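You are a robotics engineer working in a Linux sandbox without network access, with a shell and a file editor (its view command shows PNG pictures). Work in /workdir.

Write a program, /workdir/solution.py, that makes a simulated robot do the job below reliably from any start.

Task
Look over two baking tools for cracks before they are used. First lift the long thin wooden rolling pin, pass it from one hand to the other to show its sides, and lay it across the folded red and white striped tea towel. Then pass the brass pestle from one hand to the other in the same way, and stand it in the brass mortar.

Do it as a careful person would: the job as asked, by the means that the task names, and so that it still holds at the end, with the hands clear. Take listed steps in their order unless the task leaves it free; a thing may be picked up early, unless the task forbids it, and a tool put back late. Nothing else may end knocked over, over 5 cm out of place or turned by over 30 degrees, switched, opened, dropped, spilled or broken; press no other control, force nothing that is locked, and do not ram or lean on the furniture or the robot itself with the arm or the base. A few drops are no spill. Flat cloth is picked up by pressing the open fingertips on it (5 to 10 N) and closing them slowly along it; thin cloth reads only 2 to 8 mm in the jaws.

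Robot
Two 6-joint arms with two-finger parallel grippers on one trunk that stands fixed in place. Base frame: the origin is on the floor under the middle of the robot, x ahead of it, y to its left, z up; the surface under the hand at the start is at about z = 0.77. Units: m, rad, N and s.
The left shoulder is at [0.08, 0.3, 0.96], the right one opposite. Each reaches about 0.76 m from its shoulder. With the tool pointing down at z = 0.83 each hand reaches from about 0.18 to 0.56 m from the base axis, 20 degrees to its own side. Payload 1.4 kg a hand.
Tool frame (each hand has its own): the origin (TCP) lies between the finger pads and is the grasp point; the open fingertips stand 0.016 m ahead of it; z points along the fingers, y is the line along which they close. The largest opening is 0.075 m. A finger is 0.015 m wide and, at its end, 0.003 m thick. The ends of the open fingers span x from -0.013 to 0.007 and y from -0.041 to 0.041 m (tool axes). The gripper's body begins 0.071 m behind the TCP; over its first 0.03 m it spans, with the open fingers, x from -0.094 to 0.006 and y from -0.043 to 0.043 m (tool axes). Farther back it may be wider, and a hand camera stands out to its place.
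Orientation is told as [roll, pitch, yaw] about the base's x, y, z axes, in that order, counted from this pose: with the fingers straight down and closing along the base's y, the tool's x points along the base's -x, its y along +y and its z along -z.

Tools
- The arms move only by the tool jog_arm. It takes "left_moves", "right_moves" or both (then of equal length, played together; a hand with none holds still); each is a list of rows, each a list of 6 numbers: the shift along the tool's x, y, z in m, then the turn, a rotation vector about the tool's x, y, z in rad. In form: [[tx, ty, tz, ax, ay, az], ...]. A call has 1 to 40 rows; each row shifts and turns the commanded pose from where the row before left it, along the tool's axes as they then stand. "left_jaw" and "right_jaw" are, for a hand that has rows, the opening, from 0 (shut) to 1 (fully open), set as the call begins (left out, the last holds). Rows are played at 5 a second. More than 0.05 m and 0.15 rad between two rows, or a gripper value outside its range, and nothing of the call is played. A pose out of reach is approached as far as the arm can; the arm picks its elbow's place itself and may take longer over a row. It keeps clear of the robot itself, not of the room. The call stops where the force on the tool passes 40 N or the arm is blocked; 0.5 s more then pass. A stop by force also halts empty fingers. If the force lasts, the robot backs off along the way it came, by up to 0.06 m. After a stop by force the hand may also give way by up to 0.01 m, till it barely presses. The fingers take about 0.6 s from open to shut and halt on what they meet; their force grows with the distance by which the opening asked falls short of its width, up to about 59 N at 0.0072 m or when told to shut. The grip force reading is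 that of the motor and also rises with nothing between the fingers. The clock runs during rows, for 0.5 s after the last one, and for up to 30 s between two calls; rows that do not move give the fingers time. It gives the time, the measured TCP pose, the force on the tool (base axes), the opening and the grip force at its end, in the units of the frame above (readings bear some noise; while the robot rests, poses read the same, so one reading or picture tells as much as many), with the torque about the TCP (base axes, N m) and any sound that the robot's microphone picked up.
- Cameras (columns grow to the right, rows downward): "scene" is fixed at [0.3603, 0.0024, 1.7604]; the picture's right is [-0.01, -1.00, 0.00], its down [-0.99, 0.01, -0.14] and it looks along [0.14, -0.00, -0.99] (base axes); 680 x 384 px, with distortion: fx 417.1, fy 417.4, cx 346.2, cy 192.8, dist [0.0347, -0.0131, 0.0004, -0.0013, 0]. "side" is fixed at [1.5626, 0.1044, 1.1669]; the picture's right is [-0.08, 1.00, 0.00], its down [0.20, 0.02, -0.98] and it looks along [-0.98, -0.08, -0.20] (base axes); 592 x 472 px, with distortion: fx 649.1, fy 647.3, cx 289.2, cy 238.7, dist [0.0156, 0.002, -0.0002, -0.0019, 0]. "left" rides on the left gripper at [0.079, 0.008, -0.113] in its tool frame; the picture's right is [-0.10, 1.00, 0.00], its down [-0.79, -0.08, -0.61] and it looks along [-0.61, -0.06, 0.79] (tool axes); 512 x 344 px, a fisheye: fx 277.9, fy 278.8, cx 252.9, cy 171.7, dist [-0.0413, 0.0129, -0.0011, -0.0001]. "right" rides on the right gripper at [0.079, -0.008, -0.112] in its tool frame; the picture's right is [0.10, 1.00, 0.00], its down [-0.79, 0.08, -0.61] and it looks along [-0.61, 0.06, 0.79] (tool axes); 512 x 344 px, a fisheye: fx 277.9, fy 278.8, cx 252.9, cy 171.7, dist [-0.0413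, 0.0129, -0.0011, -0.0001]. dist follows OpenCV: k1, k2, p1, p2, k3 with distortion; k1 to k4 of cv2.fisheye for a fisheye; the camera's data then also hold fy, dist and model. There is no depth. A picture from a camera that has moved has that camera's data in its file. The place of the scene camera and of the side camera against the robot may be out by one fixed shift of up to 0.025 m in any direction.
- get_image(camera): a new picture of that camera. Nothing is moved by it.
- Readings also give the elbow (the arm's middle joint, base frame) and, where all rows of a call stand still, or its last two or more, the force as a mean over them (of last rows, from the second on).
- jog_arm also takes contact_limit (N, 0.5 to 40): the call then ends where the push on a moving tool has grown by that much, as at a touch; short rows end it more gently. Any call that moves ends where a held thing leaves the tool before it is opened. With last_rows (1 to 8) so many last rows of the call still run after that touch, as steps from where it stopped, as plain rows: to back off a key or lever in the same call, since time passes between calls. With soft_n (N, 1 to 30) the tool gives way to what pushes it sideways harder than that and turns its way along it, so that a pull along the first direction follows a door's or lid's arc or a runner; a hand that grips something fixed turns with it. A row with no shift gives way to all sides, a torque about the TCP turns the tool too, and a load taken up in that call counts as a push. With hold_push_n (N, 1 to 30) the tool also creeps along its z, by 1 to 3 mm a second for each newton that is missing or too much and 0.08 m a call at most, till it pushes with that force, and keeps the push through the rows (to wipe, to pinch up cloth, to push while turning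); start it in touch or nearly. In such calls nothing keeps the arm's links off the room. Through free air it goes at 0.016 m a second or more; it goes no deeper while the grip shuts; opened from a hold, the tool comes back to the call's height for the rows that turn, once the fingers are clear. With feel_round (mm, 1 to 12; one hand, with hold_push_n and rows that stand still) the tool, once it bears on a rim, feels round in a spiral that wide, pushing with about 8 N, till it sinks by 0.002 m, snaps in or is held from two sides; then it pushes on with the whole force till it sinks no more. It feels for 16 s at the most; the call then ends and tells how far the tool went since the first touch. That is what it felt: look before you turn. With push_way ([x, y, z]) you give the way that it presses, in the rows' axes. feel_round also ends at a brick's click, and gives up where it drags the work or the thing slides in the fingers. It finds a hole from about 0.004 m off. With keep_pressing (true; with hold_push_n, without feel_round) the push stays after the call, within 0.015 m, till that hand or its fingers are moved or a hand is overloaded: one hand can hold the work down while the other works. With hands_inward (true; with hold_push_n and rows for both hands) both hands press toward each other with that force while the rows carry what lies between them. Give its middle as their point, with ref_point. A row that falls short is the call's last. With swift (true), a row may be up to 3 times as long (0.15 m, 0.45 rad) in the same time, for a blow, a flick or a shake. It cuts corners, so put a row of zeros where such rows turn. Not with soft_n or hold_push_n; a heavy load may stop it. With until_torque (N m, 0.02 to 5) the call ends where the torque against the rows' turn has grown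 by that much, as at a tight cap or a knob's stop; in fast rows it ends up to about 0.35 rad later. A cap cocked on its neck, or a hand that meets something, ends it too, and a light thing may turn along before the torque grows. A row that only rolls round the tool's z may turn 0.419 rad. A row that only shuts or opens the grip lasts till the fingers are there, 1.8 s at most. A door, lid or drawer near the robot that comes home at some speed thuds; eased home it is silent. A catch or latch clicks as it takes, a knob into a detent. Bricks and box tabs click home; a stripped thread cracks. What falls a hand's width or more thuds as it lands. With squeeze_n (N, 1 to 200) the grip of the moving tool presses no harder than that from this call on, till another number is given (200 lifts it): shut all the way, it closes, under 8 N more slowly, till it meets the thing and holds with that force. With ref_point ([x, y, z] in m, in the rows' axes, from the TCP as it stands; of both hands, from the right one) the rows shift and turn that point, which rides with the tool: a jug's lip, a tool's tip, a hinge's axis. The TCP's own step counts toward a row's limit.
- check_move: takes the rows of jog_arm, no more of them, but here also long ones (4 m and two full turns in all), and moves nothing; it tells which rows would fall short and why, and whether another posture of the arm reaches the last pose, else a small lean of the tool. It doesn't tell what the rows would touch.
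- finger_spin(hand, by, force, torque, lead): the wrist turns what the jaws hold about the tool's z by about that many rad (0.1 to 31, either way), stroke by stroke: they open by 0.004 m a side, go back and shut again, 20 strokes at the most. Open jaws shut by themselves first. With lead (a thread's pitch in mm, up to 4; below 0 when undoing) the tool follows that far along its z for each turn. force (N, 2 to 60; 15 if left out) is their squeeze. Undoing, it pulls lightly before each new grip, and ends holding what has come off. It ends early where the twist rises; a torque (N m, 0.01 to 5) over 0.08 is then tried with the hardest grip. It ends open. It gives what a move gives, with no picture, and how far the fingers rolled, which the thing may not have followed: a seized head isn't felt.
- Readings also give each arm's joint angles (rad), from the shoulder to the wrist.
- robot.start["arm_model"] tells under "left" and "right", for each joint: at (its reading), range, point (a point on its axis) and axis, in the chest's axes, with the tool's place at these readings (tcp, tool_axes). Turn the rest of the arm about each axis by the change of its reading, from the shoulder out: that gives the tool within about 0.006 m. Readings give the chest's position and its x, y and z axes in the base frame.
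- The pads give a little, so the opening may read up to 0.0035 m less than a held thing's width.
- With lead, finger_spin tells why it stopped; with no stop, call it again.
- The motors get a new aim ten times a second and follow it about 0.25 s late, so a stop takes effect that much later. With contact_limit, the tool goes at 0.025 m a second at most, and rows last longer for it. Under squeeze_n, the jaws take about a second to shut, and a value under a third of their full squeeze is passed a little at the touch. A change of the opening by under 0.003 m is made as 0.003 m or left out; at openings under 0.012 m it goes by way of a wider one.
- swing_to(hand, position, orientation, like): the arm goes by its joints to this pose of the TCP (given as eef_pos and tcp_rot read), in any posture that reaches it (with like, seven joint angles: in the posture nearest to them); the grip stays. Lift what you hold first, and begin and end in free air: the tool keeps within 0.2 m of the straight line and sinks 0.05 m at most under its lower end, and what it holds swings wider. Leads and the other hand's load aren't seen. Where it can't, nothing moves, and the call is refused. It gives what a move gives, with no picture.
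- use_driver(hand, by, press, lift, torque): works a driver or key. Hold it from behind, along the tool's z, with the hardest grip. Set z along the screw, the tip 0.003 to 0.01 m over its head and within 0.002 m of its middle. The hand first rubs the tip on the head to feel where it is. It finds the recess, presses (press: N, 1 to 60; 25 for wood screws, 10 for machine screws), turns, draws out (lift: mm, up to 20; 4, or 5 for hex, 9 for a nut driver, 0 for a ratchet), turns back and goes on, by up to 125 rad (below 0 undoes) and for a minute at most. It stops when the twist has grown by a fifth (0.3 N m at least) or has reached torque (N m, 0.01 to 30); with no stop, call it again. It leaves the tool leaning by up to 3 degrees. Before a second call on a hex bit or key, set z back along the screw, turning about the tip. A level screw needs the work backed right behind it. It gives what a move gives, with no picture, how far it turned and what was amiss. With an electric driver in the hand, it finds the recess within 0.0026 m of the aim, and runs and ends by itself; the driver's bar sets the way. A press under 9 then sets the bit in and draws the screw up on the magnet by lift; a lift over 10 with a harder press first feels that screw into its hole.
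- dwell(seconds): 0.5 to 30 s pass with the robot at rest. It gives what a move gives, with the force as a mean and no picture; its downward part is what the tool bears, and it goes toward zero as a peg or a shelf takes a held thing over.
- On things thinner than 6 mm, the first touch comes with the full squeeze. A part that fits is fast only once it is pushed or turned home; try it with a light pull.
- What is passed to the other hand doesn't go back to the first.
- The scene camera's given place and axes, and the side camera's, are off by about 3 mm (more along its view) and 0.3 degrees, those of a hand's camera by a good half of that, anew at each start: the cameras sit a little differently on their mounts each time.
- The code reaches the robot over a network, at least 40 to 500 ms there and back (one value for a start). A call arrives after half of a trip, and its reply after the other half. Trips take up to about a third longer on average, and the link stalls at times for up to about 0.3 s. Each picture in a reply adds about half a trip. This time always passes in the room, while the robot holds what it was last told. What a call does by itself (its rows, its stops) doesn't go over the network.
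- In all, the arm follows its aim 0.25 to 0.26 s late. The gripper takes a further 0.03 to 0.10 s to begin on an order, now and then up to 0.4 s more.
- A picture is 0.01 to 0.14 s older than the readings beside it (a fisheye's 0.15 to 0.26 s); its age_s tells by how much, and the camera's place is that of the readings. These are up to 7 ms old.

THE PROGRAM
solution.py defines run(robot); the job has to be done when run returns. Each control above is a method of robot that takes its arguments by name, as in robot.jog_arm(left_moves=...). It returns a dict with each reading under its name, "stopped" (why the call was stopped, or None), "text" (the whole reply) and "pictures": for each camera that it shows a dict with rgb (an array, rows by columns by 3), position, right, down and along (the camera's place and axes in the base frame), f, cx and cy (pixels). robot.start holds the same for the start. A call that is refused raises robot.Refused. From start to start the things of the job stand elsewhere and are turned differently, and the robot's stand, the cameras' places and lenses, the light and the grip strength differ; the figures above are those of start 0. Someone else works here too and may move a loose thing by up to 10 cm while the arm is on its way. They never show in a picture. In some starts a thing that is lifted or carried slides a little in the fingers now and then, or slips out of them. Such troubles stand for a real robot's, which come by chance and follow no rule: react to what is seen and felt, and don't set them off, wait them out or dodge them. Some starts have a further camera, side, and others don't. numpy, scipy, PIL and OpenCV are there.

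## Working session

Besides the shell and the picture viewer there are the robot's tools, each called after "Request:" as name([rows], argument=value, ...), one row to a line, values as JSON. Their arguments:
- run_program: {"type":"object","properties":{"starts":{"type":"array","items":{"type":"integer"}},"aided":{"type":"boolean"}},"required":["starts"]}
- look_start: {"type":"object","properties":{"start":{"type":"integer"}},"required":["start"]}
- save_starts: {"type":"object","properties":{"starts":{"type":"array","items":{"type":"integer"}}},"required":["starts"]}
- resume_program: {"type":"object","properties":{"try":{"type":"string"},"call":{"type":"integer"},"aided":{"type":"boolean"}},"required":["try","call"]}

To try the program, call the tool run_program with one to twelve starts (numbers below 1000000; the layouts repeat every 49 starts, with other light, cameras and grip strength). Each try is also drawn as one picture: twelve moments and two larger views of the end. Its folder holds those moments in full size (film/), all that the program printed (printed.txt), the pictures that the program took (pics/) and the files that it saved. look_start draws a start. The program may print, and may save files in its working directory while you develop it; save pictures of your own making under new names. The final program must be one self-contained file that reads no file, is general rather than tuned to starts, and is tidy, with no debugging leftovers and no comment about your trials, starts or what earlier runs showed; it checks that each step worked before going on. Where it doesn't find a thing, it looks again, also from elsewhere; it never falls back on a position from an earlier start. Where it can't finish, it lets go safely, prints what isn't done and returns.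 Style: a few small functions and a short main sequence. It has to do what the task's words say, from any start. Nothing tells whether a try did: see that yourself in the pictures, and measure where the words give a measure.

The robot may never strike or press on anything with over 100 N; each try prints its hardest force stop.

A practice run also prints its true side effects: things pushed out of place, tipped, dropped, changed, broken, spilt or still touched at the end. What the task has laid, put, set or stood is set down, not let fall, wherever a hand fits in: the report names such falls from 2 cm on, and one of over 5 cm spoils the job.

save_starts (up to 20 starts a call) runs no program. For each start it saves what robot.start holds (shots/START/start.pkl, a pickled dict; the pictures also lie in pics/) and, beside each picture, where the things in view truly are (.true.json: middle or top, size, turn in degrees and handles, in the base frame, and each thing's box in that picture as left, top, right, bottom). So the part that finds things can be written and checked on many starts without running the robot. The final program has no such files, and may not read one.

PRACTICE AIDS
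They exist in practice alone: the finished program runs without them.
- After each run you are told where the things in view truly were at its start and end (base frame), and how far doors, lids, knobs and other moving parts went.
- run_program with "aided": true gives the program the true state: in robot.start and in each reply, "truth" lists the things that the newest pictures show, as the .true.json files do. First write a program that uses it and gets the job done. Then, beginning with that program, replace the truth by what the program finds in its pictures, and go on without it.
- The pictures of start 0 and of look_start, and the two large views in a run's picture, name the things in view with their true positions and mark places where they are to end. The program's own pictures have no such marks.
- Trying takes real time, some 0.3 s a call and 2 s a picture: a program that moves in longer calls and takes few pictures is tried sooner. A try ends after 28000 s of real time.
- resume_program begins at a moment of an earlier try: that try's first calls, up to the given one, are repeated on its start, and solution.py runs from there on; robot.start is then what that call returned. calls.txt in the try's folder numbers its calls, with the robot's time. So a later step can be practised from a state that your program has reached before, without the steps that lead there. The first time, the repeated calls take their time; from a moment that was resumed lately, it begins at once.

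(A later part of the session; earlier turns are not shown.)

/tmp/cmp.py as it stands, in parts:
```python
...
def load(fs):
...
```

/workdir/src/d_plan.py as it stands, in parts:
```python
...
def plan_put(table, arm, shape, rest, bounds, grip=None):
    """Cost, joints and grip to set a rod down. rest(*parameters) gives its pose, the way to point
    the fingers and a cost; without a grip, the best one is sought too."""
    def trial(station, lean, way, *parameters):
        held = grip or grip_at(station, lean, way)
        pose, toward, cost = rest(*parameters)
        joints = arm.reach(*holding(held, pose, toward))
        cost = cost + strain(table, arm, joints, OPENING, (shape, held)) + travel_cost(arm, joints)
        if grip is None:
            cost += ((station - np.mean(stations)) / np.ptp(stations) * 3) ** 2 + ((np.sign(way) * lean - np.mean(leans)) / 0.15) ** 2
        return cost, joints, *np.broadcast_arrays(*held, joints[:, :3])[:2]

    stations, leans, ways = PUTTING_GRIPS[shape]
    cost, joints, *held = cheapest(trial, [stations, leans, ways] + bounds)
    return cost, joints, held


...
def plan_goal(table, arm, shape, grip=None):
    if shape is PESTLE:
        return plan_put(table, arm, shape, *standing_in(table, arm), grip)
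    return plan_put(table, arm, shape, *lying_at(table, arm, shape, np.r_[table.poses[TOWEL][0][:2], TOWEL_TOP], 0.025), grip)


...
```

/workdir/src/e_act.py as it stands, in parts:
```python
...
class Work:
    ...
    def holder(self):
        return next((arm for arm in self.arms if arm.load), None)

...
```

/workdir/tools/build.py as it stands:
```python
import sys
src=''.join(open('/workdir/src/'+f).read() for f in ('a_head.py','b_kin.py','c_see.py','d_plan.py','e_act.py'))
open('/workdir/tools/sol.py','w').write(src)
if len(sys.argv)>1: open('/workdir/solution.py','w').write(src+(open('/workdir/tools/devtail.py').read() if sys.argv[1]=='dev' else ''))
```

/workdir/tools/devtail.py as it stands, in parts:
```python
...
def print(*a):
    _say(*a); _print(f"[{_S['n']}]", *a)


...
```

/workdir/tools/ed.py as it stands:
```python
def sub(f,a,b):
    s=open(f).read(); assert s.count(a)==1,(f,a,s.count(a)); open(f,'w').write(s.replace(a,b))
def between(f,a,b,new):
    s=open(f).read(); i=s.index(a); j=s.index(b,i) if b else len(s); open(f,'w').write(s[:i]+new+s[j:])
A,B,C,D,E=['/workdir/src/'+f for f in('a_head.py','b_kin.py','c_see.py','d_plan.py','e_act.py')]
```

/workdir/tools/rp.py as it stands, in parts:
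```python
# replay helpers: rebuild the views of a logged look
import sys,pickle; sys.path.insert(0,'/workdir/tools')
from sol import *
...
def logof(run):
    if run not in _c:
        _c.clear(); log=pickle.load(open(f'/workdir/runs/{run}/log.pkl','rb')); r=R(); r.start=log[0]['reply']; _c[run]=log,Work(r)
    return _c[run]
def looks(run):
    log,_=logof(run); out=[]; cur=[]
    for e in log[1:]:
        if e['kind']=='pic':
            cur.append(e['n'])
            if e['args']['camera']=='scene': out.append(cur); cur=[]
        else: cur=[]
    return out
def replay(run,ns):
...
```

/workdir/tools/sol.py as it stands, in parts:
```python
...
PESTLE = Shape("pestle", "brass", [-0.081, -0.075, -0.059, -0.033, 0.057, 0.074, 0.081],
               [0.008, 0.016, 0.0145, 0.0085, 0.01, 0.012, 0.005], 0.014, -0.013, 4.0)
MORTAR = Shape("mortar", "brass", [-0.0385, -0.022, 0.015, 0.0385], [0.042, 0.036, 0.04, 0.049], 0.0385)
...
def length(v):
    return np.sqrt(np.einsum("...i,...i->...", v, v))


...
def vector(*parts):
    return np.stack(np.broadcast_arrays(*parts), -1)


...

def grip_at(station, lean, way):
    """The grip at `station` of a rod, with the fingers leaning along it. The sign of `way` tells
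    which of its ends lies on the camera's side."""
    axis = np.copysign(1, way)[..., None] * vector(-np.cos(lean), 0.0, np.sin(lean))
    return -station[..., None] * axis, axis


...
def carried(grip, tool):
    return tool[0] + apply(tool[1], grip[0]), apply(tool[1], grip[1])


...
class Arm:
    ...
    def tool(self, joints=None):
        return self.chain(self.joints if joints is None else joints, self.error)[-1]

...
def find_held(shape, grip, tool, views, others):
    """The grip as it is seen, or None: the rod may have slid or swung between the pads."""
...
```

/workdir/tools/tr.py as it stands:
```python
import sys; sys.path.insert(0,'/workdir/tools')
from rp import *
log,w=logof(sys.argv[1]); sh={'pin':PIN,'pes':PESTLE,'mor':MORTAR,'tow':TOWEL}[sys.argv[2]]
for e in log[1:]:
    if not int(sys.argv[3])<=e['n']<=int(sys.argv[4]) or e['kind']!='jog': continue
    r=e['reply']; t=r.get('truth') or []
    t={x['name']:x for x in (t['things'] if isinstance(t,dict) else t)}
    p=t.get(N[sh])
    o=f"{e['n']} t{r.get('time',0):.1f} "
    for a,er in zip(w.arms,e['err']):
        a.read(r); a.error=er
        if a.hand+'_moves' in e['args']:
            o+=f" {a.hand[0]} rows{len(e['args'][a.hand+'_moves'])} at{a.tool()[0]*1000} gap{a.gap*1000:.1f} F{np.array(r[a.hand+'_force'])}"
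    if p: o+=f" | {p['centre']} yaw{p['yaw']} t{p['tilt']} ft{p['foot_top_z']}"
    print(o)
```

```bash
cd /workdir; export OMP_NUM_THREADS=1; grep -h "touch_down.*pes" runs/02[0158]*/dev.txt -H | sed 's/runs.//; s/.dev.txt:.*F\[[^]]*\]//' | awk '{split($1,a,"start"); print a[2]%49, $0}' | sort -n | cut -c1-140; cat > /tmp/d5.py <<'E'
import sys; sys.path.insert(0,'/workdir/tools')
from rp import *
for run in ['028_start10002','028_start20047','028_start20096','028_start19998','028_start20007','028_start20056']:
    L=[l for l in looks(run) if len(l)==3]
    for ns in L[-4:]:
        w,views,t=replay(run,ns); h=w.holder()
        if not h or h.load[0] is not PESTLE or h.hand!='right': continue
        own=[v for v in views if v.fisheye and length(v.place-h.tool()[0])<0.15]
        g=find_held(*h.load,h.tool(),own,{}); 
        if g: m,a=g; print(run,ns,'own view off',(m-(m@a)*a)*1000,'st',-(m@a)*1000,'err',h.error*1000)
E
python /tmp/d5.py
```

```text
0 021_start2940 right gap19.2 st35 ln-6.1 w1 off[ 0.1  2.1 -1.5] pes[669   5 872]h-153 s89.1 err[-0.7  1.5  7.2] tilt1
2 021_start2942 right gap18.7 st42 ln-5.1 w1 off[-0.2  3.1  2.6] pes[705 -52 865]h3 s89.5 err[-0.8  1.9 -0. ] tilt1
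3 020_start1963 right gap18.8 st35 ln-8.2 w1 off[ 1.   5.8 -7.8] pes[ 720 -110  867]h-155 s89.6 err[1.5 2.2 1.5] tilt4
4 028_start10000 left gap19.0 st36 ln-6.2 w1 off[ 0.2 -0.8 -2.1] pes[538 218 861]h10 s89.1 err[ 4.9  1.7 -3.9] tilt1
4 028_start19996 left gap18.6 st35 ln-5.5 w1 off[ 0.5 -1.3 -5.6] pes[522 201 861]h-6 s89.0 err[ 4.3  2.4 -4.1] tilt1
4 028_start20045 left gap18.9 st33 ln-6.6 w1 off[ 0.4 -0.9 -3.9] pes[542 204 862]h25 s89.6 err[ 3.3  2.7 -2.9] tilt1
5 021_start2945 right gap19.2 st36 ln-6.1 w1 off[-0.2  4.6  1.7] pes[ 727 -173  866]h142 s89.9 err[ 0.9 -0.   1.2] tilt1
6 028_start10002 right gap19.1 st39 ln3.5 w1 off[ -0.8   3.2 -13.1] pes[761 -66 863]h-160 s85.9 err[-2.   1.  -2.1] tilt9
6 028_start19998 right gap19.0 st40 ln1.9 w1 off[ -0.5   4.5 -15.7] pes[766 -51 864]h-160 s86.4 err[ 1.4  0.4 -1.1] tilt6
6 028_start20047 right gap19.2 st44 ln3.6 w1 off[ -0.9   3.1 -13.5] pes[770 -51 863]h-162 s84.5 err[ 1.4  1.7 -1.6] tilt9
6 028_start20096 right gap19.2 st43 ln5.0 w1 off[ -1.5  -1.  -16.9] pes[738 -48 863]h-158 s83.2 err[ 4.1  1.9 -1.9] tilt12
7 021_start2947 right gap19.0 st47 ln-4.9 w1 off[ 0.5  4.9 -5.3] pes[587 212 863]h46 s89.0 err[-0.1  2.1 -2.2] tilt1
8 021_start2948 right gap19.2 st44 ln-6.1 w1 off[ 0.2  0.7 -1.7] pes[662 -60 865]h41 s89.9 err[ 0.3 -0.5 -0.1] tilt1
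9 021_start2949 right gap19.0 st37 ln-11.3 w1 off[-0.3  2.1  1.6] pes[718 -71 866]h-43 s89.9 err[-0.2 -1.4  0.9] tilt1
10 025_start2950 right gap19.1 st37 ln-6.5 w1 off[-0.3  3.4  2.9] pes[ 637 -135  864]h8 s89.3 err[ 2.8 -1.2 -1.4] tilt2
11 025_start6871 right gap19.2 st37 ln-4.7 w1 off[-0.   1.3  0.2] pes[753 -67 864]h27 s89.9 err[ 2.3 -2.4 -0.6] tilt0
15 028_start20007 right gap19.0 st38 ln-3.5 w1 off[ 0.1  6.9 -3. ] pes[768 -54 869]h-171 s89.3 err[-0.4  2.   4.3] tilt1
15 028_start20056 right gap19.2 st42 ln-3.3 w1 off[-0.   2.1 -0.6] pes[753 -44 865]h13 s89.5 err[-0.4 -0.3  0.1] tilt1
16 025_start6876 right gap18.7 st35 ln-6.5 w1 off[ 0.2  5.1 -2.5] pes[ 714 -160  867]h-169 s89.7 err[-1.8  0.9  2.2] tilt0
17 025_start6877 right gap18.7 st37 ln-7.7 w1 off[ 0.5  2.  -3.7] pes[669  20 864]h-11 s89.6 err[ 2.4 -1.6 -1.1] tilt0
18 025_start6878 right gap18.7 st41 ln-2.5 w1 off[ 0.1  1.  -2.4] pes[605  83 865]h27 s89.7 err[ 1.3  0.4 -0.3] tilt0
19 025_start6879 right gap19.1 st34 ln-6.7 w1 off[ 0.   0.7 -0.3] pes[ 622 -159  869]h-152 s89.3 err[ 0.8 -3.7  3.6] tilt1
22 025_start6882 right gap18.9 st36 ln-7.0 w1 off[ 0.   5.2 -0.8] pes[ 744 -101  869]h-102 s89.9 err[-2.1  2.9  3.7] tilt0
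23 020_start1983 right gap19.1 st35 ln-6.2 w1 off[ 0.4  7.8 -4.1] pes[695 -89 866]h4 s89.9 err[ 0.  -0.8  0.9] tilt1
26 025_start6886 right gap18.8 st38 ln-5.8 w1 off[ 0.5  6.9 -4. ] pes[690  88 868]h-144 s89.0 err[-1.4  1.6  2.9] tilt1
27 025_start6887 right gap19.0 st34 ln-5.3 w1 off[ 0.2  2.9 -2.4] pes[680 -80 867]h153 s89.8 err[-0.9  2.9  2.5] tilt1
28 025_start6888 right gap18.9 st36 ln-10.7 w1 off[-0.1  0.9  0.2] pes[732 -43 869]h-156 s89.5 err[-1.3  1.9  4.5] tilt2
29 020_start1989 right gap19.6 st44 ln-6.3 w1 off[ 0.1  2.5 -0.9] pes[642 -12 865]h20 s89.8 err[ 0.8  0.1 -0.5] tilt1
30 025_start6890 right gap19.4 st44 ln-8.3 w1 off[-0.3  1.6  2.1] pes[ 689 -148  865]h9 s89.7 err[-0.2 -0.7 -0.3] tilt2
31 020_start1991 right gap19.0 st41 ln-5.9 w1 off[ 0.1  4.9 -1.4] pes[ 713 -124  865]h10 s89.7 err[0.4 2.1 0. ] tilt1
33 020_start1993 right gap19.2 st37 ln-6.3 w1 off[-0.   3.7 -0.6] pes[ 656 -234  868]h-147 s89.6 err[-0.9  1.5  3. ] tilt2
33 021_start1993 right gap19.2 st36 ln-5.8 w1 off[-0.2  5.4  1.3] pes[ 658 -235  870]h-174 s89.0 err[0.6 4.3 5.4] tilt1
35 020_start1995 right gap19.0 st38 ln-5.5 w1 off[-0.   3.7 -1. ] pes[777   3 871]h-159 s88.7 err[1.9 1.5 5.6] tilt3
35 028_start20027 right gap19.0 st36 ln-5.4 w1 off[ 0.2  4.8 -3.5] pes[754  -3 870]h-108 s89.7 err[-1.5  1.3  5.4] tilt1
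35 028_start20076 right gap19.2 st40 ln-5.0 w1 off[ 0.3  0.9 -3.7] pes[762  11 864]h-141 s89.4 err[ 1.1 -1.1 -1.1] tilt1
37 025_start6897 right gap19.0 st35 ln-6.8 w1 off[ 0.4  6.5 -3.1] pes[ 667 -158  869]h177 s89.4 err[-1.6  2.   4.2] tilt0
39 020_start1999 right gap18.5 st37 ln-5.9 w1 off[-0.1  3.1  0. ] pes[667 -98 869]h-149 s89.6 err[-1.9 -0.3  3.8] tilt1
40 020_start2000 right gap18.9 st38 ln-3.4 w1 off[ 0.2  8.  -0.1] pes[754   3 861]h6 s89.6 err[ 0.7  0.1 -3.5] tilt2
40 028_start20032 right gap19.0 st39 ln-5.2 w1 off[-0.1  3.   0.7] pes[724   1 868]h-143 s89.5 err[ 0.9 -0.1  3.2] tilt1
41 020_start2001 right gap19.0 st37 ln-5.5 w1 off[-0.1  3.   0.9] pes[ 681 -157  866]h-19 s89.8 err[-0.9  4.   1.4] tilt1
42 020_start2002 right gap19.1 st36 ln-5.3 w1 off[-0.   2.9 -0. ] pes[756 -80 867]h5 s89.8 err[ 0.5 -3.3  1.6] tilt1
43 020_start2003 right gap19.1 st37 ln-7.2 w1 off[ 0.5  2.9 -4.5] pes[689 139 871]h-138 s89.1 err[-2.8  1.4  5.6] tilt2
44 021_start2004 right gap19.1 st38 ln-6.4 w1 off[-0.1  1.5  0.5] pes[740 -58 866]h8 s89.7 err[-1.8 -0.4  0.5] tilt1
45 021_start2005 right gap18.9 st35 ln-9.0 w1 off[ 1.4  4.3 -8.8] pes[751  13 872]h-154 s88.7 err[0.6 0.9 6.7] tilt1
46 021_start2006 right gap18.6 st37 ln-5.1 w1 off[ 0.4  2.  -4.5] pes[716 -56 867]h-158 s89.9 err[ 0.9 -2.   2.2] tilt1
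47 021_start2007 right gap19.0 st34 ln-5.8 w1 off[-0.1  6.3  1.2] pes[ 694 -156  861]h6 s89.1 err[-1.2 -0.2 -3.7] tilt2
48 020_start1518 right gap18.9 st38 ln-6.5 w1 off[ 0.1  1.4 -1.3] pes[742 -54 866]h1 s89.4 err[-0.2  0.9  0.5] tilt1
028_start10002 [69, 70, 71] own view off [-0.1  0.9 -0.9] st 35.93211184820862 err [  -2.4   -8.3    3.8 -111.1   26.5  -51.2  -18.4  -11.9    2. ]
028_start20047 [65, 66, 67] own view off [-0.2 -0.3 -3. ] st 40.428649147328386 err [   0.2   -8.6   -1.1 -107.2   25.5  -55.7  -11.5    0.1    2.3]
028_start20047 [70, 71, 72] own view off [-0.4 -0.9 -7.2] st 44.90164072102294 err [   0.2   -8.6   -1.1 -107.2   25.5  -55.7  -11.5    0.1    2.3]
028_start20096 [65, 66, 67] own view off [-0.3 -0.2 -3.3] st 34.884695594831534 err [  7.1 -18.7  -1.  -97.1  29.  -46.5 -42.1  -0.5  -1.6]
028_start20096 [70, 71, 72] own view off [-0.6 -1.2 -5.5] st 37.86070526582192 err [  7.1 -18.7  -1.  -97.1  29.  -46.5 -42.1  -0.5  -1.6]
028_start19998 [95, 96, 97] own view off [ 0.1  0.  -2.1] st 40.33750001803548 err [ -4.3 -19.8  -3.5 -94.9  26.5 -53.4 -11.9   3.2  -4.6]
028_start19998 [100, 101, 102] own view off [-0.2 -0.4 -3.2] st 41.46150542779661 err [ -4.3 -19.8  -3.5 -94.9  26.5 -53.4 -11.9   3.2  -4.6]
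028_start20007 [69, 70, 71] own view off [ 0.3 -1.7 -2.9] st 35.31323684611452 err [ -7.8  -8.7   2.8  -4.9  -1.6 -33.5  -9.9 -10.3   0.7]
028_start20056 [62, 63, 64] own view off [ 0.1  0.2 -0.6] st 36.741808777468094 err [ -7.1  -6.7   6.8 -10.3  -2.5 -28.8 -24.5   1.7  -1. ]
```

```bash
cd /workdir; export OMP_NUM_THREADS=1; cp -r src src_028; PYTHONPATH=tools python - <<'E'
from ed import *
sub(A,'''def grip_at(station, lean, way):
    """The grip at `station` of a rod, with the fingers leaning along it. The sign of `way` tells
    which of its ends lies on the camera's side."""
    axis = np.copysign(1, way)[..., None] * vector(-np.cos(lean), 0.0, np.sin(lean))
    return -station[..., None] * axis, axis
''','''def grip_at(station, lean, way, ahead=0.0):
    """The grip at `station` of a rod, `ahead` of the pads' middle, with the fingers leaning along
    it. The sign of `way` tells which of its ends lies on the camera's side."""
    axis = np.copysign(1, way)[..., None] * vector(-np.cos(lean), 0.0, np.sin(lean))
    return vector(0.0, 0.0, ahead) - station[..., None] * axis, axis
''')
sub(D,'''    the fingers and a cost; without a grip, the best one is sought too."""
    def trial(station, lean, way, *parameters):
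        held = grip or grip_at(station, lean, way)
''','''    the fingers and a cost; without a grip, the best one is sought too, near the fingertips if
    the arm is short."""
    def trial(station, lean, way, ahead, *parameters):
        held = grip or grip_at(station, lean, way, ahead)
''')
sub(D,'''            cost += ((station - np.mean(stations)) / np.ptp(stations) * 3) ** 2 + ((np.sign(way) * lean - np.mean(leans)) / 0.15) ** 2
''','''            cost += (((station - np.mean(stations)) / np.ptp(stations) * 3) ** 2 + 250 * ahead
                     + ((np.sign(way) * lean - np.mean(leans)) / 0.15) ** 2)
''')
sub(D,'[stations, leans, ways] + bounds)','[stations, leans, ways, (0, 0.008 * (shape is PESTLE))] + bounds)')
E
python tools/build.py; cat > /tmp/d6.py <<'E'
import sys,glob; sys.path.insert(0,'/workdir/tools')
from rp import *
for f in sorted(glob.glob('/workdir/runs/028*/log.pkl')+glob.glob('/workdir/runs/025_start688*/log.pkl')):
    run=f.split('/')[-2]; log,w=logof(run)
    e=[e for e in log[1:] if e['kind']=='pic' and any(l and l[0]=='pestle' for l in e['load'])][0]
    w,views,t=replay(run,[e['n']]); h=w.holder(); w.table.clutter[:]=0.1; w.table.edge[:]=0.2
    c,q,(m,a)=plan_goal(w.table,h.other,PESTLE); p=carried((m,a),h.other.tool(q))
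    print(run,int(run.split('start')[1])%49,round(c,1),(m-(m@a)*a)*1000,np.degrees(np.arcsin(a[2])).round(1),(p[0]-0.081*p[1]-w.table.poses[MORTAR][0])[:2]*1000,q[2].round(2))
E
python /tmp/d6.py
```

```text
025_start6882 22 1.4 [0. 0. 0.] -6.2 [0. 0.] 1.1
025_start6886 26 1.2 [0. 0. 0.] -6.2 [0. 0.] 0.84
025_start6887 27 1.5 [0. 0. 0.] -6.2 [0. 0.] 1.5
025_start6888 28 1.3 [0. 0. 0.] -5.8 [0. 0.] 1.05
028_start10000 4 1.4 [0. 0. 0.] -7.2 [0. 0.] 2.04
028_start10002 6 6.8 [0.1 0.  8. ] 1.0 [-7.5 -2.5] 0.6
028_start19996 4 1.4 [-0.  0. -0.] -6.9 [0. 0.] 2.06
028_start19998 6 5.8 [-0.   0.   7.7] -0.2 [-4.4 -1.5] 0.62
028_start20007 15 1.5 [0. 0. 0.] -4.3 [-0.4 -0.1] 0.63
028_start20027 35 1.2 [0. 0. 0.] -5.7 [0. 0.] 0.64
028_start20032 40 1.4 [0. 0. 0.] -5.8 [0. 0.] 0.84
028_start20045 4 1.4 [0. 0. 0.] -7.2 [-0.  0.] 2.05
028_start20047 6 7.3 [0.2 0.  8. ] 1.6 [-7.7 -2.7] 0.6
028_start20056 15 1.5 [-0.  0. -0.] -4.2 [-0.4 -0.1] 0.63
028_start20076 35 1.2 [0. 0. 0.] -5.9 [0. 0.] 0.67
028_start20096 6 8.1 [0.3 0.  8. ] 2.0 [-8.5 -3.1] 0.6
```

```bash
cd /workdir; python tools/build.py dev
```

```text
(no output)
```

Request:
run_program(starts=[10002,20047,20096,20145], aided=true)

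```text
start 10002: the program ran to its end; ended at 201 s after 82 calls; force stops 0; side effects: none; picture: runs/029_start10002/film.png
truly, at the start (base frame, m): thin rolling pin middle [0.538, -0.052, 0.781], turned 122.0 degrees; folded tea towel middle [0.467, -0.264, 0.778], turned -114.0 degrees; brass pestle middle [0.7, 0.063, 0.784], turned 45.0 degrees; brass mortar middle [0.776, -0.041, 0.808], turned 45.0 degrees; side stand middle [4.015, 1.568, 0.36], turned -45.0 degrees; paste bowl middle [0.566, -0.495, 0.795], turned 45.0 degrees; sponge middle [0.269, -0.552, 0.786]; red pepper middle [0.403, -0.607, 0.789], turned 50.0 degrees; bean pot middle [0.721, -0.396, 0.8], turned 45.0 degrees; red pepper middle [0.437, -0.64, 0.789], turned 47.0 degrees; red pepper middle [0.349, -0.66, 0.789], turned 44.0 degrees; enamel tray middle [0.41, -0.668, 0.78], turned 45.0 degrees; red pepper middle [0.47, -0.675, 0.789], turned 47.0 degrees; red pepper middle [0.385, -0.693, 0.789], turned 44.0 degrees; tea spoon middle [0.735, -0.538, 0.772], turned 45.0 degrees; small steel bowl middle [0.82, -0.297, 0.79], turned 45.0 degrees
truly, at the end (base frame, m): thin rolling pin middle [0.462, -0.259, 0.797], turned -24.0 degrees; folded tea towel middle [0.467, -0.264, 0.778], turned -114.0 degrees; brass pestle middle [0.762, -0.044, 0.865], turned -46.0 degrees; brass mortar middle [0.776, -0.041, 0.808], turned 45.0 degrees; side stand middle [4.015, 1.568, 0.36], turned -45.0 degrees; sponge middle [0.269, -0.552, 0.786]; red pepper middle [0.403, -0.607, 0.789], turned 50.0 degrees; red pepper middle [0.349, -0.66, 0.789], turned 44.0 degrees; red pepper middle [0.437, -0.64, 0.789], turned 47.0 degrees; paste bowl middle [0.566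, -0.495, 0.795], turned 45.0 degrees; enamel tray middle [0.41, -0.668, 0.78], turned 45.0 degrees; red pepper middle [0.385, -0.693, 0.789], turned 44.0 degrees; red pepper middle [0.47, -0.675, 0.789], turned 47.0 degrees; red pepper middle [0.419, -0.727, 0.789], turned 39.0 degrees
calls 82 time 200.1 cpu 50

start 20047: the program ran to its end; ended at 228 s after 89 calls; force stops 0; side effects: none; picture: runs/029_start20047/film.png
truly, at the start (base frame, m): thin rolling pin middle [0.538, -0.052, 0.781], turned 122.0 degrees; folded tea towel middle [0.467, -0.264, 0.778], turned -114.0 degrees; brass pestle middle [0.7, 0.063, 0.784], turned 45.0 degrees; brass mortar middle [0.776, -0.041, 0.808], turned 45.0 degrees; side stand middle [4.015, 1.568, 0.36], turned -45.0 degrees; paste bowl middle [0.566, -0.495, 0.795], turned 45.0 degrees; sponge middle [0.269, -0.552, 0.786]; red pepper middle [0.403, -0.607, 0.789], turned 50.0 degrees; bean pot middle [0.721, -0.396, 0.8], turned 45.0 degrees; red pepper middle [0.437, -0.64, 0.789], turned 47.0 degrees; red pepper middle [0.349, -0.66, 0.789], turned 44.0 degrees; enamel tray middle [0.41, -0.668, 0.78], turned 45.0 degrees; red pepper middle [0.47, -0.675, 0.789], turned 47.0 degrees; red pepper middle [0.385, -0.693, 0.789], turned 44.0 degrees; tea spoon middle [0.735, -0.538, 0.772], turned 45.0 degrees; small steel bowl middle [0.82, -0.297, 0.79], turned 45.0 degrees
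truly, at the end (base frame, m): thin rolling pin middle [0.463, -0.262, 0.797], turned -25.0 degrees; folded tea towel middle [0.467, -0.264, 0.778], turned -114.0 degrees; brass pestle middle [0.763, -0.045, 0.865], turned -45.0 degrees; brass mortar middle [0.776, -0.041, 0.808], turned 45.0 degrees; side stand middle [4.015, 1.568, 0.36], turned -45.0 degrees; sponge middle [0.269, -0.552, 0.786]; red pepper middle [0.403, -0.607, 0.789], turned 50.0 degrees; red pepper middle [0.349, -0.66, 0.789], turned 44.0 degrees; red pepper middle [0.437, -0.64, 0.789], turned 47.0 degrees; paste bowl middle [0.566, -0.495, 0.795], turned 45.0 degrees; enamel tray middle [0.41, -0.668, 0.78], turned 45.0 degrees; red pepper middle [0.385, -0.693, 0.789], turned 44.0 degrees; red pepper middle [0.47, -0.675, 0.789], turned 47.0 degrees; red pepper middle [0.419, -0.727, 0.789], turned 39.0 degrees
calls 89 time 226.1 cpu 53

start 20096: the program ran to its end; ended at 235 s after 97 calls; force stops 0; side effects: none; picture: runs/029_start20096/film.png
truly, at the start (base frame, m): thin rolling pin middle [0.538, -0.052, 0.781], turned 122.0 degrees; folded tea towel middle [0.467, -0.264, 0.778], turned -114.0 degrees; brass pestle middle [0.7, 0.063, 0.784], turned 45.0 degrees; brass mortar middle [0.776, -0.041, 0.808], turned 45.0 degrees; side stand middle [4.015, 1.568, 0.36], turned -45.0 degrees; paste bowl middle [0.566, -0.495, 0.795], turned 45.0 degrees; sponge middle [0.269, -0.552, 0.786]; red pepper middle [0.403, -0.607, 0.789], turned 50.0 degrees; bean pot middle [0.721, -0.396, 0.8], turned 45.0 degrees; red pepper middle [0.437, -0.64, 0.789], turned 47.0 degrees; red pepper middle [0.349, -0.66, 0.789], turned 44.0 degrees; enamel tray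 middle [0.41, -0.668, 0.78], turned 45.0 degrees; red pepper middle [0.47, -0.675, 0.789], turned 47.0 degrees; red pepper middle [0.385, -0.693, 0.789], turned 44.0 degrees; tea spoon middle [0.735, -0.538, 0.772], turned 45.0 degrees; small steel bowl middle [0.82, -0.297, 0.79], turned 45.0 degrees
truly, at the end (base frame, m): thin rolling pin middle [0.466, -0.261, 0.797], turned -25.0 degrees; folded tea towel middle [0.467, -0.264, 0.778], turned -114.0 degrees; brass pestle middle [0.765, -0.049, 0.865], turned -46.0 degrees; brass mortar middle [0.776, -0.041, 0.808], turned 45.0 degrees; side stand middle [4.015, 1.568, 0.36], turned -45.0 degrees; sponge middle [0.269, -0.552, 0.786]; red pepper middle [0.403, -0.607, 0.789], turned 50.0 degrees; red pepper middle [0.349, -0.66, 0.789], turned 44.0 degrees; red pepper middle [0.437, -0.64, 0.789], turned 47.0 degrees; paste bowl middle [0.566, -0.495, 0.795], turned 45.0 degrees; enamel tray middle [0.41, -0.668, 0.78], turned 45.0 degrees; red pepper middle [0.385, -0.693, 0.789], turned 44.0 degrees; red pepper middle [0.47, -0.675, 0.789], turned 47.0 degrees; red pepper middle [0.419, -0.727, 0.789], turned 39.0 degrees
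[14] Trouble: the rolling pin slipped out of the left hand
calls 97 time 234.0 cpu 61

start 20145: the program ran to its end; ended at 215 s after 83 calls; force stops 0; side effects: none; picture: runs/029_start20145/film.png
truly, at the start (base frame, m): thin rolling pin middle [0.538, -0.052, 0.781], turned 122.0 degrees; folded tea towel middle [0.467, -0.264, 0.778], turned -114.0 degrees; brass pestle middle [0.7, 0.063, 0.784], turned 45.0 degrees; brass mortar middle [0.776, -0.041, 0.808], turned 45.0 degrees; side stand middle [4.015, 1.568, 0.36], turned -45.0 degrees; paste bowl middle [0.566, -0.495, 0.795], turned 45.0 degrees; sponge middle [0.269, -0.552, 0.786]; red pepper middle [0.403, -0.607, 0.789], turned 50.0 degrees; bean pot middle [0.721, -0.396, 0.8], turned 45.0 degrees; red pepper middle [0.437, -0.64, 0.789], turned 47.0 degrees; red pepper middle [0.349, -0.66, 0.789], turned 44.0 degrees; enamel tray middle [0.41, -0.668, 0.78], turned 45.0 degrees; red pepper middle [0.47, -0.675, 0.789], turned 47.0 degrees; red pepper middle [0.385, -0.693, 0.789], turned 44.0 degrees; tea spoon middle [0.735, -0.538, 0.772], turned 45.0 degrees; small steel bowl middle [0.82, -0.297, 0.79], turned 45.0 degrees
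truly, at the end (base frame, m): thin rolling pin middle [0.461, -0.263, 0.797], turned -25.0 degrees; folded tea towel middle [0.467, -0.264, 0.778], turned -114.0 degrees; brass pestle middle [0.764, -0.046, 0.865], turned -43.0 degrees; brass mortar middle [0.776, -0.041, 0.808], turned 45.0 degrees; side stand middle [4.015, 1.568, 0.36], turned -45.0 degrees; sponge middle [0.269, -0.552, 0.786]; red pepper middle [0.403, -0.607, 0.789], turned 50.0 degrees; red pepper middle [0.349, -0.66, 0.789], turned 44.0 degrees; red pepper middle [0.437, -0.64, 0.789], turned 47.0 degrees; paste bowl middle [0.566, -0.495, 0.795], turned 45.0 degrees; enamel tray middle [0.41, -0.668, 0.78], turned 45.0 degrees; red pepper middle [0.385, -0.693, 0.789], turned 44.0 degrees; red pepper middle [0.47, -0.675, 0.789], turned 47.0 degrees; red pepper middle [0.419, -0.727, 0.789], turned 39.0 degrees
calls 83 time 213.8 cpu 50
```

```bash
cd /workdir; export OMP_NUM_THREADS=1; for s in 10002 20047 20096 20145; do echo == $s; grep "clasp.*pes\|check_grip.*pes\|touch_down.*pes\|plan_goal right" runs/029_start$s/dev.txt | tail -8 | cut -c1-190; n=$(tail -1 runs/029_start$s/calls.txt | cut -d' ' -f1); python tools/tr.py 029_start$s pes $((n-10)) $((n-6)) | cut -c1-170; done; python tools/tr.py 029_start20096 pin 11 20 | cut -c1-170; python tools/tr.py 028_start19998 pin 13 22 | cut -c1-170
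```

```text
== 10002
[ 50 127.2] clasp left gap17.7 st-23 ln45.8 w1 off[4.5 0.  4.3] pes[716  40 784]h-52 s-0.0 err[ 7.4 -7.1 -0.1] tilt91
[ 51 131.7] plan_goal right 7.2 st36 ln1.1 w1 off[0.2 0.  8. ]
[ 56 141.0] check_grip left gap17.7 st-18 ln46.9 w1 off[4.5 0.3 4.3] pes[ 541 -146  908]h-60 s5.1 err[ 0.2 -0.3 -0.1] tilt85
[ 59 149.0] clasp right gap19.1 st36 ln1.0 w1 off[0.1 0.  6.7] pes[ 542 -145  908]h-60 s5.2 err[1.2 0.  0.4] tilt85
[ 62 158.0] plan_goal right 5.5 st36 ln1.0 w1 off[0.1 0.  6.7]
[ 67 169.8] check_grip right gap19.1 st40 ln2.1 w1 off[-0.2  2.1 -4.9] pes[756 -64 963]h-1 s89.6 err[-0.6 -0.2  1.5] tilt1
[ 67 169.8] plan_goal right 15.5 st40 ln2.1 w1 off[-0.2  2.1 -4.9]
[ 73 184.4] touch_down miss[ 0.2  1.7 -5.5] F[-2.5 -0.8  1.8] right gap19.1 st40 ln2.1 w1 off[-0.2  2.1 -4.9] pes[768 -63 862]h-160 s88.3 err[ 3.6 -1.4 -2.6] tilt5
72 t181.0  r rows5 at[771.7 -64.2 914.8] gap19.1 F[-3.2 -0.6 -0.6] | [0.755, -0.046, 0.876] yaw-46.0 t4 ft[0.794, 0.959]
73 t184.4  r rows14 at[772.2 -63.6 902.5] gap19.1 F[-2.5 -0.8  1.8] | [0.756, -0.045, 0.865] yaw-46.0 t5 ft[0.783, 0.948]
76 t187.4  r rows5 at[771.7 -63.3 903.6] gap49.9 F[-4.5 -0.9  0.8] | [0.763, -0.043, 0.865] yaw-46.0 t0 ft[0.784, 0.946]
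== 20047
[ 58 154.6] check_grip left gap18.0 st-23 ln47.0 w1 off[3.4 0.3 3.2] pes[ 546 -155  897]h-52 s1.2 err[ 0.8 -2.3 -0.6] tilt89
[ 61 164.6] clasp right gap18.9 st37 ln1.5 w1 off[0.2 0.  7.7] pes[ 548 -154  900]h-51 s1.6 err[ 2.5 -0.8  1.9] tilt88
[ 64 174.4] plan_goal right 4.3 st37 ln1.5 w1 off[0.2 0.  7.7]
[ 69 186.4] check_grip right gap18.9 st40 ln2.0 w1 off[-0.4  5.5 -7. ] pes[765 -48 972]h-114 s88.2 err[-0.5 -0.5  6.2] tilt1
[ 69 186.4] plan_goal right 18.0 st40 ln2.0 w1 off[-0.4  5.5 -7. ]
[ 74 193.1] check_grip right gap18.9 st40 ln2.5 w1 off[-0.4  3.4 -7.8] pes[767 -52 967]h-159 s87.3 err[-2.5  0.1  5.3] tilt3
[ 74 193.1] plan_goal right 19.0 st40 ln2.5 w1 off[-0.4  3.4 -7.8]
[ 80 209.3] touch_down miss[-0.2  2.  -2.1] F[-3.8 -1.9  2.6] right gap18.9 st40 ln2.5 w1 off[-0.4  3.4 -7.8] pes[773 -49 866]h-158 s87.2 err[1.6 0.9 0.8] tilt5
79 t205.6  r rows5 at[778.3 -52.4 915.5] gap18.9 F[-0.1 -0.4 -3.2] | [0.755, -0.047, 0.874] yaw-45.0 t5 ft[0.791, 0.956]
80 t209.3  r rows15 at[779.6 -50.4 906. ] gap18.9 F[-3.8 -1.9  2.6] | [0.756, -0.047, 0.865] yaw-45.0 t5 ft[0.783, 0.948]
83 t212.7  r rows5 at[780.3 -50.8 906.4] gap49.9 F[-1.6 -0.8  1.5] | [0.764, -0.045, 0.865] yaw-45.0 t0 ft[0.784, 0.946]
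== 20096
[ 67 168.4] check_grip left gap17.8 st-25 ln46.3 w1 off[4.3 0.5 4.1] pes[ 524 -158  902]h-56 s4.1 err[ 1.5 -2.5 -0.5] tilt86
[ 70 178.1] clasp right gap19.2 st38 ln1.5 w1 off[0.2 0.  7.1] pes[ 525 -158  903]h-56 s4.2 err[ 2.1 -1.6  1.1] tilt85
[ 73 187.4] plan_goal right 6.6 st38 ln1.5 w1 off[0.2 0.  7.1]
[ 78 198.8] check_grip right gap19.2 st43 ln3.0 w1 off[-0.4  0.1 -7.3] pes[733 -53 980]h-103 s88.0 err[-3.5  2.   8.1] tilt2
[ 78 198.8] plan_goal right 20.7 st43 ln3.0 w1 off[-0.4  0.1 -7.3]
[ 83 204.7] check_grip right gap19.2 st43 ln2.4 w1 off[-0.3  0.8 -8. ] pes[735 -50 960]h-169 s86.2 err[-4.5  2.2  5.3] tilt5
[ 83 204.7] plan_goal right 21.6 st43 ln2.4 w1 off[-0.3  0.8 -8. ]
[ 88 218.0] touch_down miss[ 0.6  1.  -1.4] F[-5.2 -0.7  2.1] right gap19.2 st43 ln2.4 w1 off[-0.3  0.8 -8. ] pes[742 -49 866]h-159 s85.8 err[-0.1  2.4  1.3] tilt6
87 t214.6  r rows5 at[745.9 -49.7 923.5] gap19.2 F[-11.4  -3.8   1.5] | [0.756, -0.051, 0.876] yaw-47.0 t6 ft[0.794, 0.959]
88 t218.0  r rows14 at[747.3 -48.2 910. ] gap19.2 F[-5.2 -0.7  2.1] | [0.757, -0.05, 0.865] yaw-47.0 t6 ft[0.783, 0.948]
91 t221.0  r rows5 at[747.3 -48.2 911. ] gap50.2 F[-3.9 -0.6  1.2] | [0.765, -0.049, 0.865] yaw-46.0 t0 ft[0.784, 0.946]
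== 20145
[ 51 136.7] clasp left gap17.9 st-23 ln45.8 w1 off[2.5 0.  2.4] pes[701  48 784]h-53 s-0.1 err[ 3.4 -0.2  0. ] tilt91
[ 52 140.9] plan_goal right 9.2 st35 ln1.7 w1 off[0.2 0.  8. ]
[ 57 150.3] check_grip left gap17.9 st-24 ln47.0 w1 off[3.1 1.4 2.9] pes[ 526 -162  904]h-55 s2.2 err[ 0.4 -1.7  0.4] tilt88
[ 60 160.0] clasp right gap19.0 st35 ln1.6 w1 off[0.2 0.  8. ] pes[ 526 -162  904]h-55 s2.2 err[ 0.6 -1.1  1.4] tilt88
[ 63 169.5] plan_goal right 5.9 st35 ln1.6 w1 off[0.2 0.  8. ]
[ 68 181.3] check_grip right gap19.0 st37 ln1.8 w1 off[-0.3  4.1 -6. ] pes[751 -57 978]h-127 s87.8 err[-2.8  2.3  8.6] tilt1
[ 68 181.3] plan_goal right 20.5 st37 ln1.8 w1 off[-0.3  4.1 -6. ]
[ 74 196.9] touch_down miss[0.1 2.9 0.8] F[-4.7 -1.8  2.6] right gap19.0 st37 ln1.8 w1 off[-0.3  4.1 -6. ] pes[760 -55 869]h-160 s86.9 err[1.  2.2 3.7] tilt6
73 t193.8  r rows5 at[765.8 -59.3 913.6] gap19.0 F[-0.2  0.7 -1.1] | [0.756, -0.047, 0.871] yaw-43.0 t5 ft[0.789, 0.954]
74 t196.9  r rows12 at[765.2 -58.1 905.7] gap19.0 F[-4.7 -1.8  2.6] | [0.756, -0.047, 0.865] yaw-43.0 t6 ft[0.783, 0.948]
77 t200.3  r rows5 at[765.2 -59.2 907.5] gap50.0 F[-7.2 -2.1  3.6] | [0.763, -0.045, 0.865] yaw-43.0 t2 ft[0.784, 0.947]
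11 t29.1  l rows9 at[523.6 -49.5 791.6] gap49.9 F[-6.2  5.7  0. ] | [0.538, -0.052, 0.781] yaw122.0 t0 ft[0.77, 0.792]
12 t30.7  l rows5 at[519.9 -46.8 789. ] gap49.9 F[-9.3  6.8 -0.2] | [0.538, -0.052, 0.781] yaw122.0 t0 ft[0.77, 0.792]
13 t32.7  l rows5 at[516.1 -49.2 788.3] gap20.9 F[-3.4  1.9  0.2] | [0.534, -0.055, 0.781] yaw122.0 t3 ft[0.769, 0.793]
14 t35.1  l rows13 at[508.  -41.2 845.8] gap0.0 F[ 0.4 -0.5  1.7] | [0.497, -0.064, 0.781] yaw121.0 t158 ft[0.767, 0.796]
15 t37.1  l rows5 at[506.9 -40.4 841.9] gap49.9 F[ 3.1 -3.6  0.3] | [0.492, -0.067, 0.781] yaw121.0 t171 ft[0.768, 0.794]
16 t41.5  l rows19 at[286.2 395.3 964.7] gap74.9 F[3.4 0.  0.8] | [0.492, -0.067, 0.781] yaw121.0 t171 ft[0.768, 0.794]
17 t43.1  r rows5 at[ 278.3 -417.   975.7] gap74.9 F[-1.2  1.5 -2.2] | [0.492, -0.067, 0.781] yaw121.0 t171 ft[0.768, 0.794]
15 t39.7  l rows9 at[544.6 -48.5 793.9] gap50.2 F[-4.6  4.2  0.2] | [0.538, -0.052, 0.781] yaw122.0 t0 ft[0.77, 0.792]
16 t41.3  l rows5 at[546.6 -50.3 789.2] gap50.2 F[-11.4   8.7   0. ] | [0.538, -0.052, 0.781] yaw122.0 t0 ft[0.77, 0.792]
17 t42.9  l rows5 at[543.7 -48.1 786.3] gap50.2 F[ 7.2 -5.4  2.1] | [0.538, -0.052, 0.781] yaw122.0 t0 ft[0.77, 0.792]
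18 t44.5  l rows5 at[541.8 -47.6 786.4] gap50.2 F[ 3.7 -2.4  1. ] | [0.538, -0.052, 0.781] yaw122.0 t0 ft[0.77, 0.792]
19 t46.3  l rows5 at[539.4 -46.5 785. ] gap20.9 F[-5.4  3.5 -0.1] | [0.535, -0.054, 0.781] yaw122.0 t0 ft[0.77, 0.792]
20 t49.0  l rows13 at[531.6 -36.5 856.6] gap0.0 F[-3.5  2.8 -0.4] | [0.521, -0.044, 0.781] yaw121.0 t9 ft[0.768, 0.794]
21 t51.0  l rows5 at[532.6 -38.5 861.2] gap50.2 F[-5.1  3.5 -0.6] | [0.521, -0.044, 0.781] yaw121.0 t9 ft[0.768, 0.794]
22 t55.4  l rows19 at[307.4 393.9 964.3] gap74.9 F[2.3 0.3 1.7] | [0.521, -0.044, 0.781] yaw121.0 t9 ft[0.768, 0.794]
```

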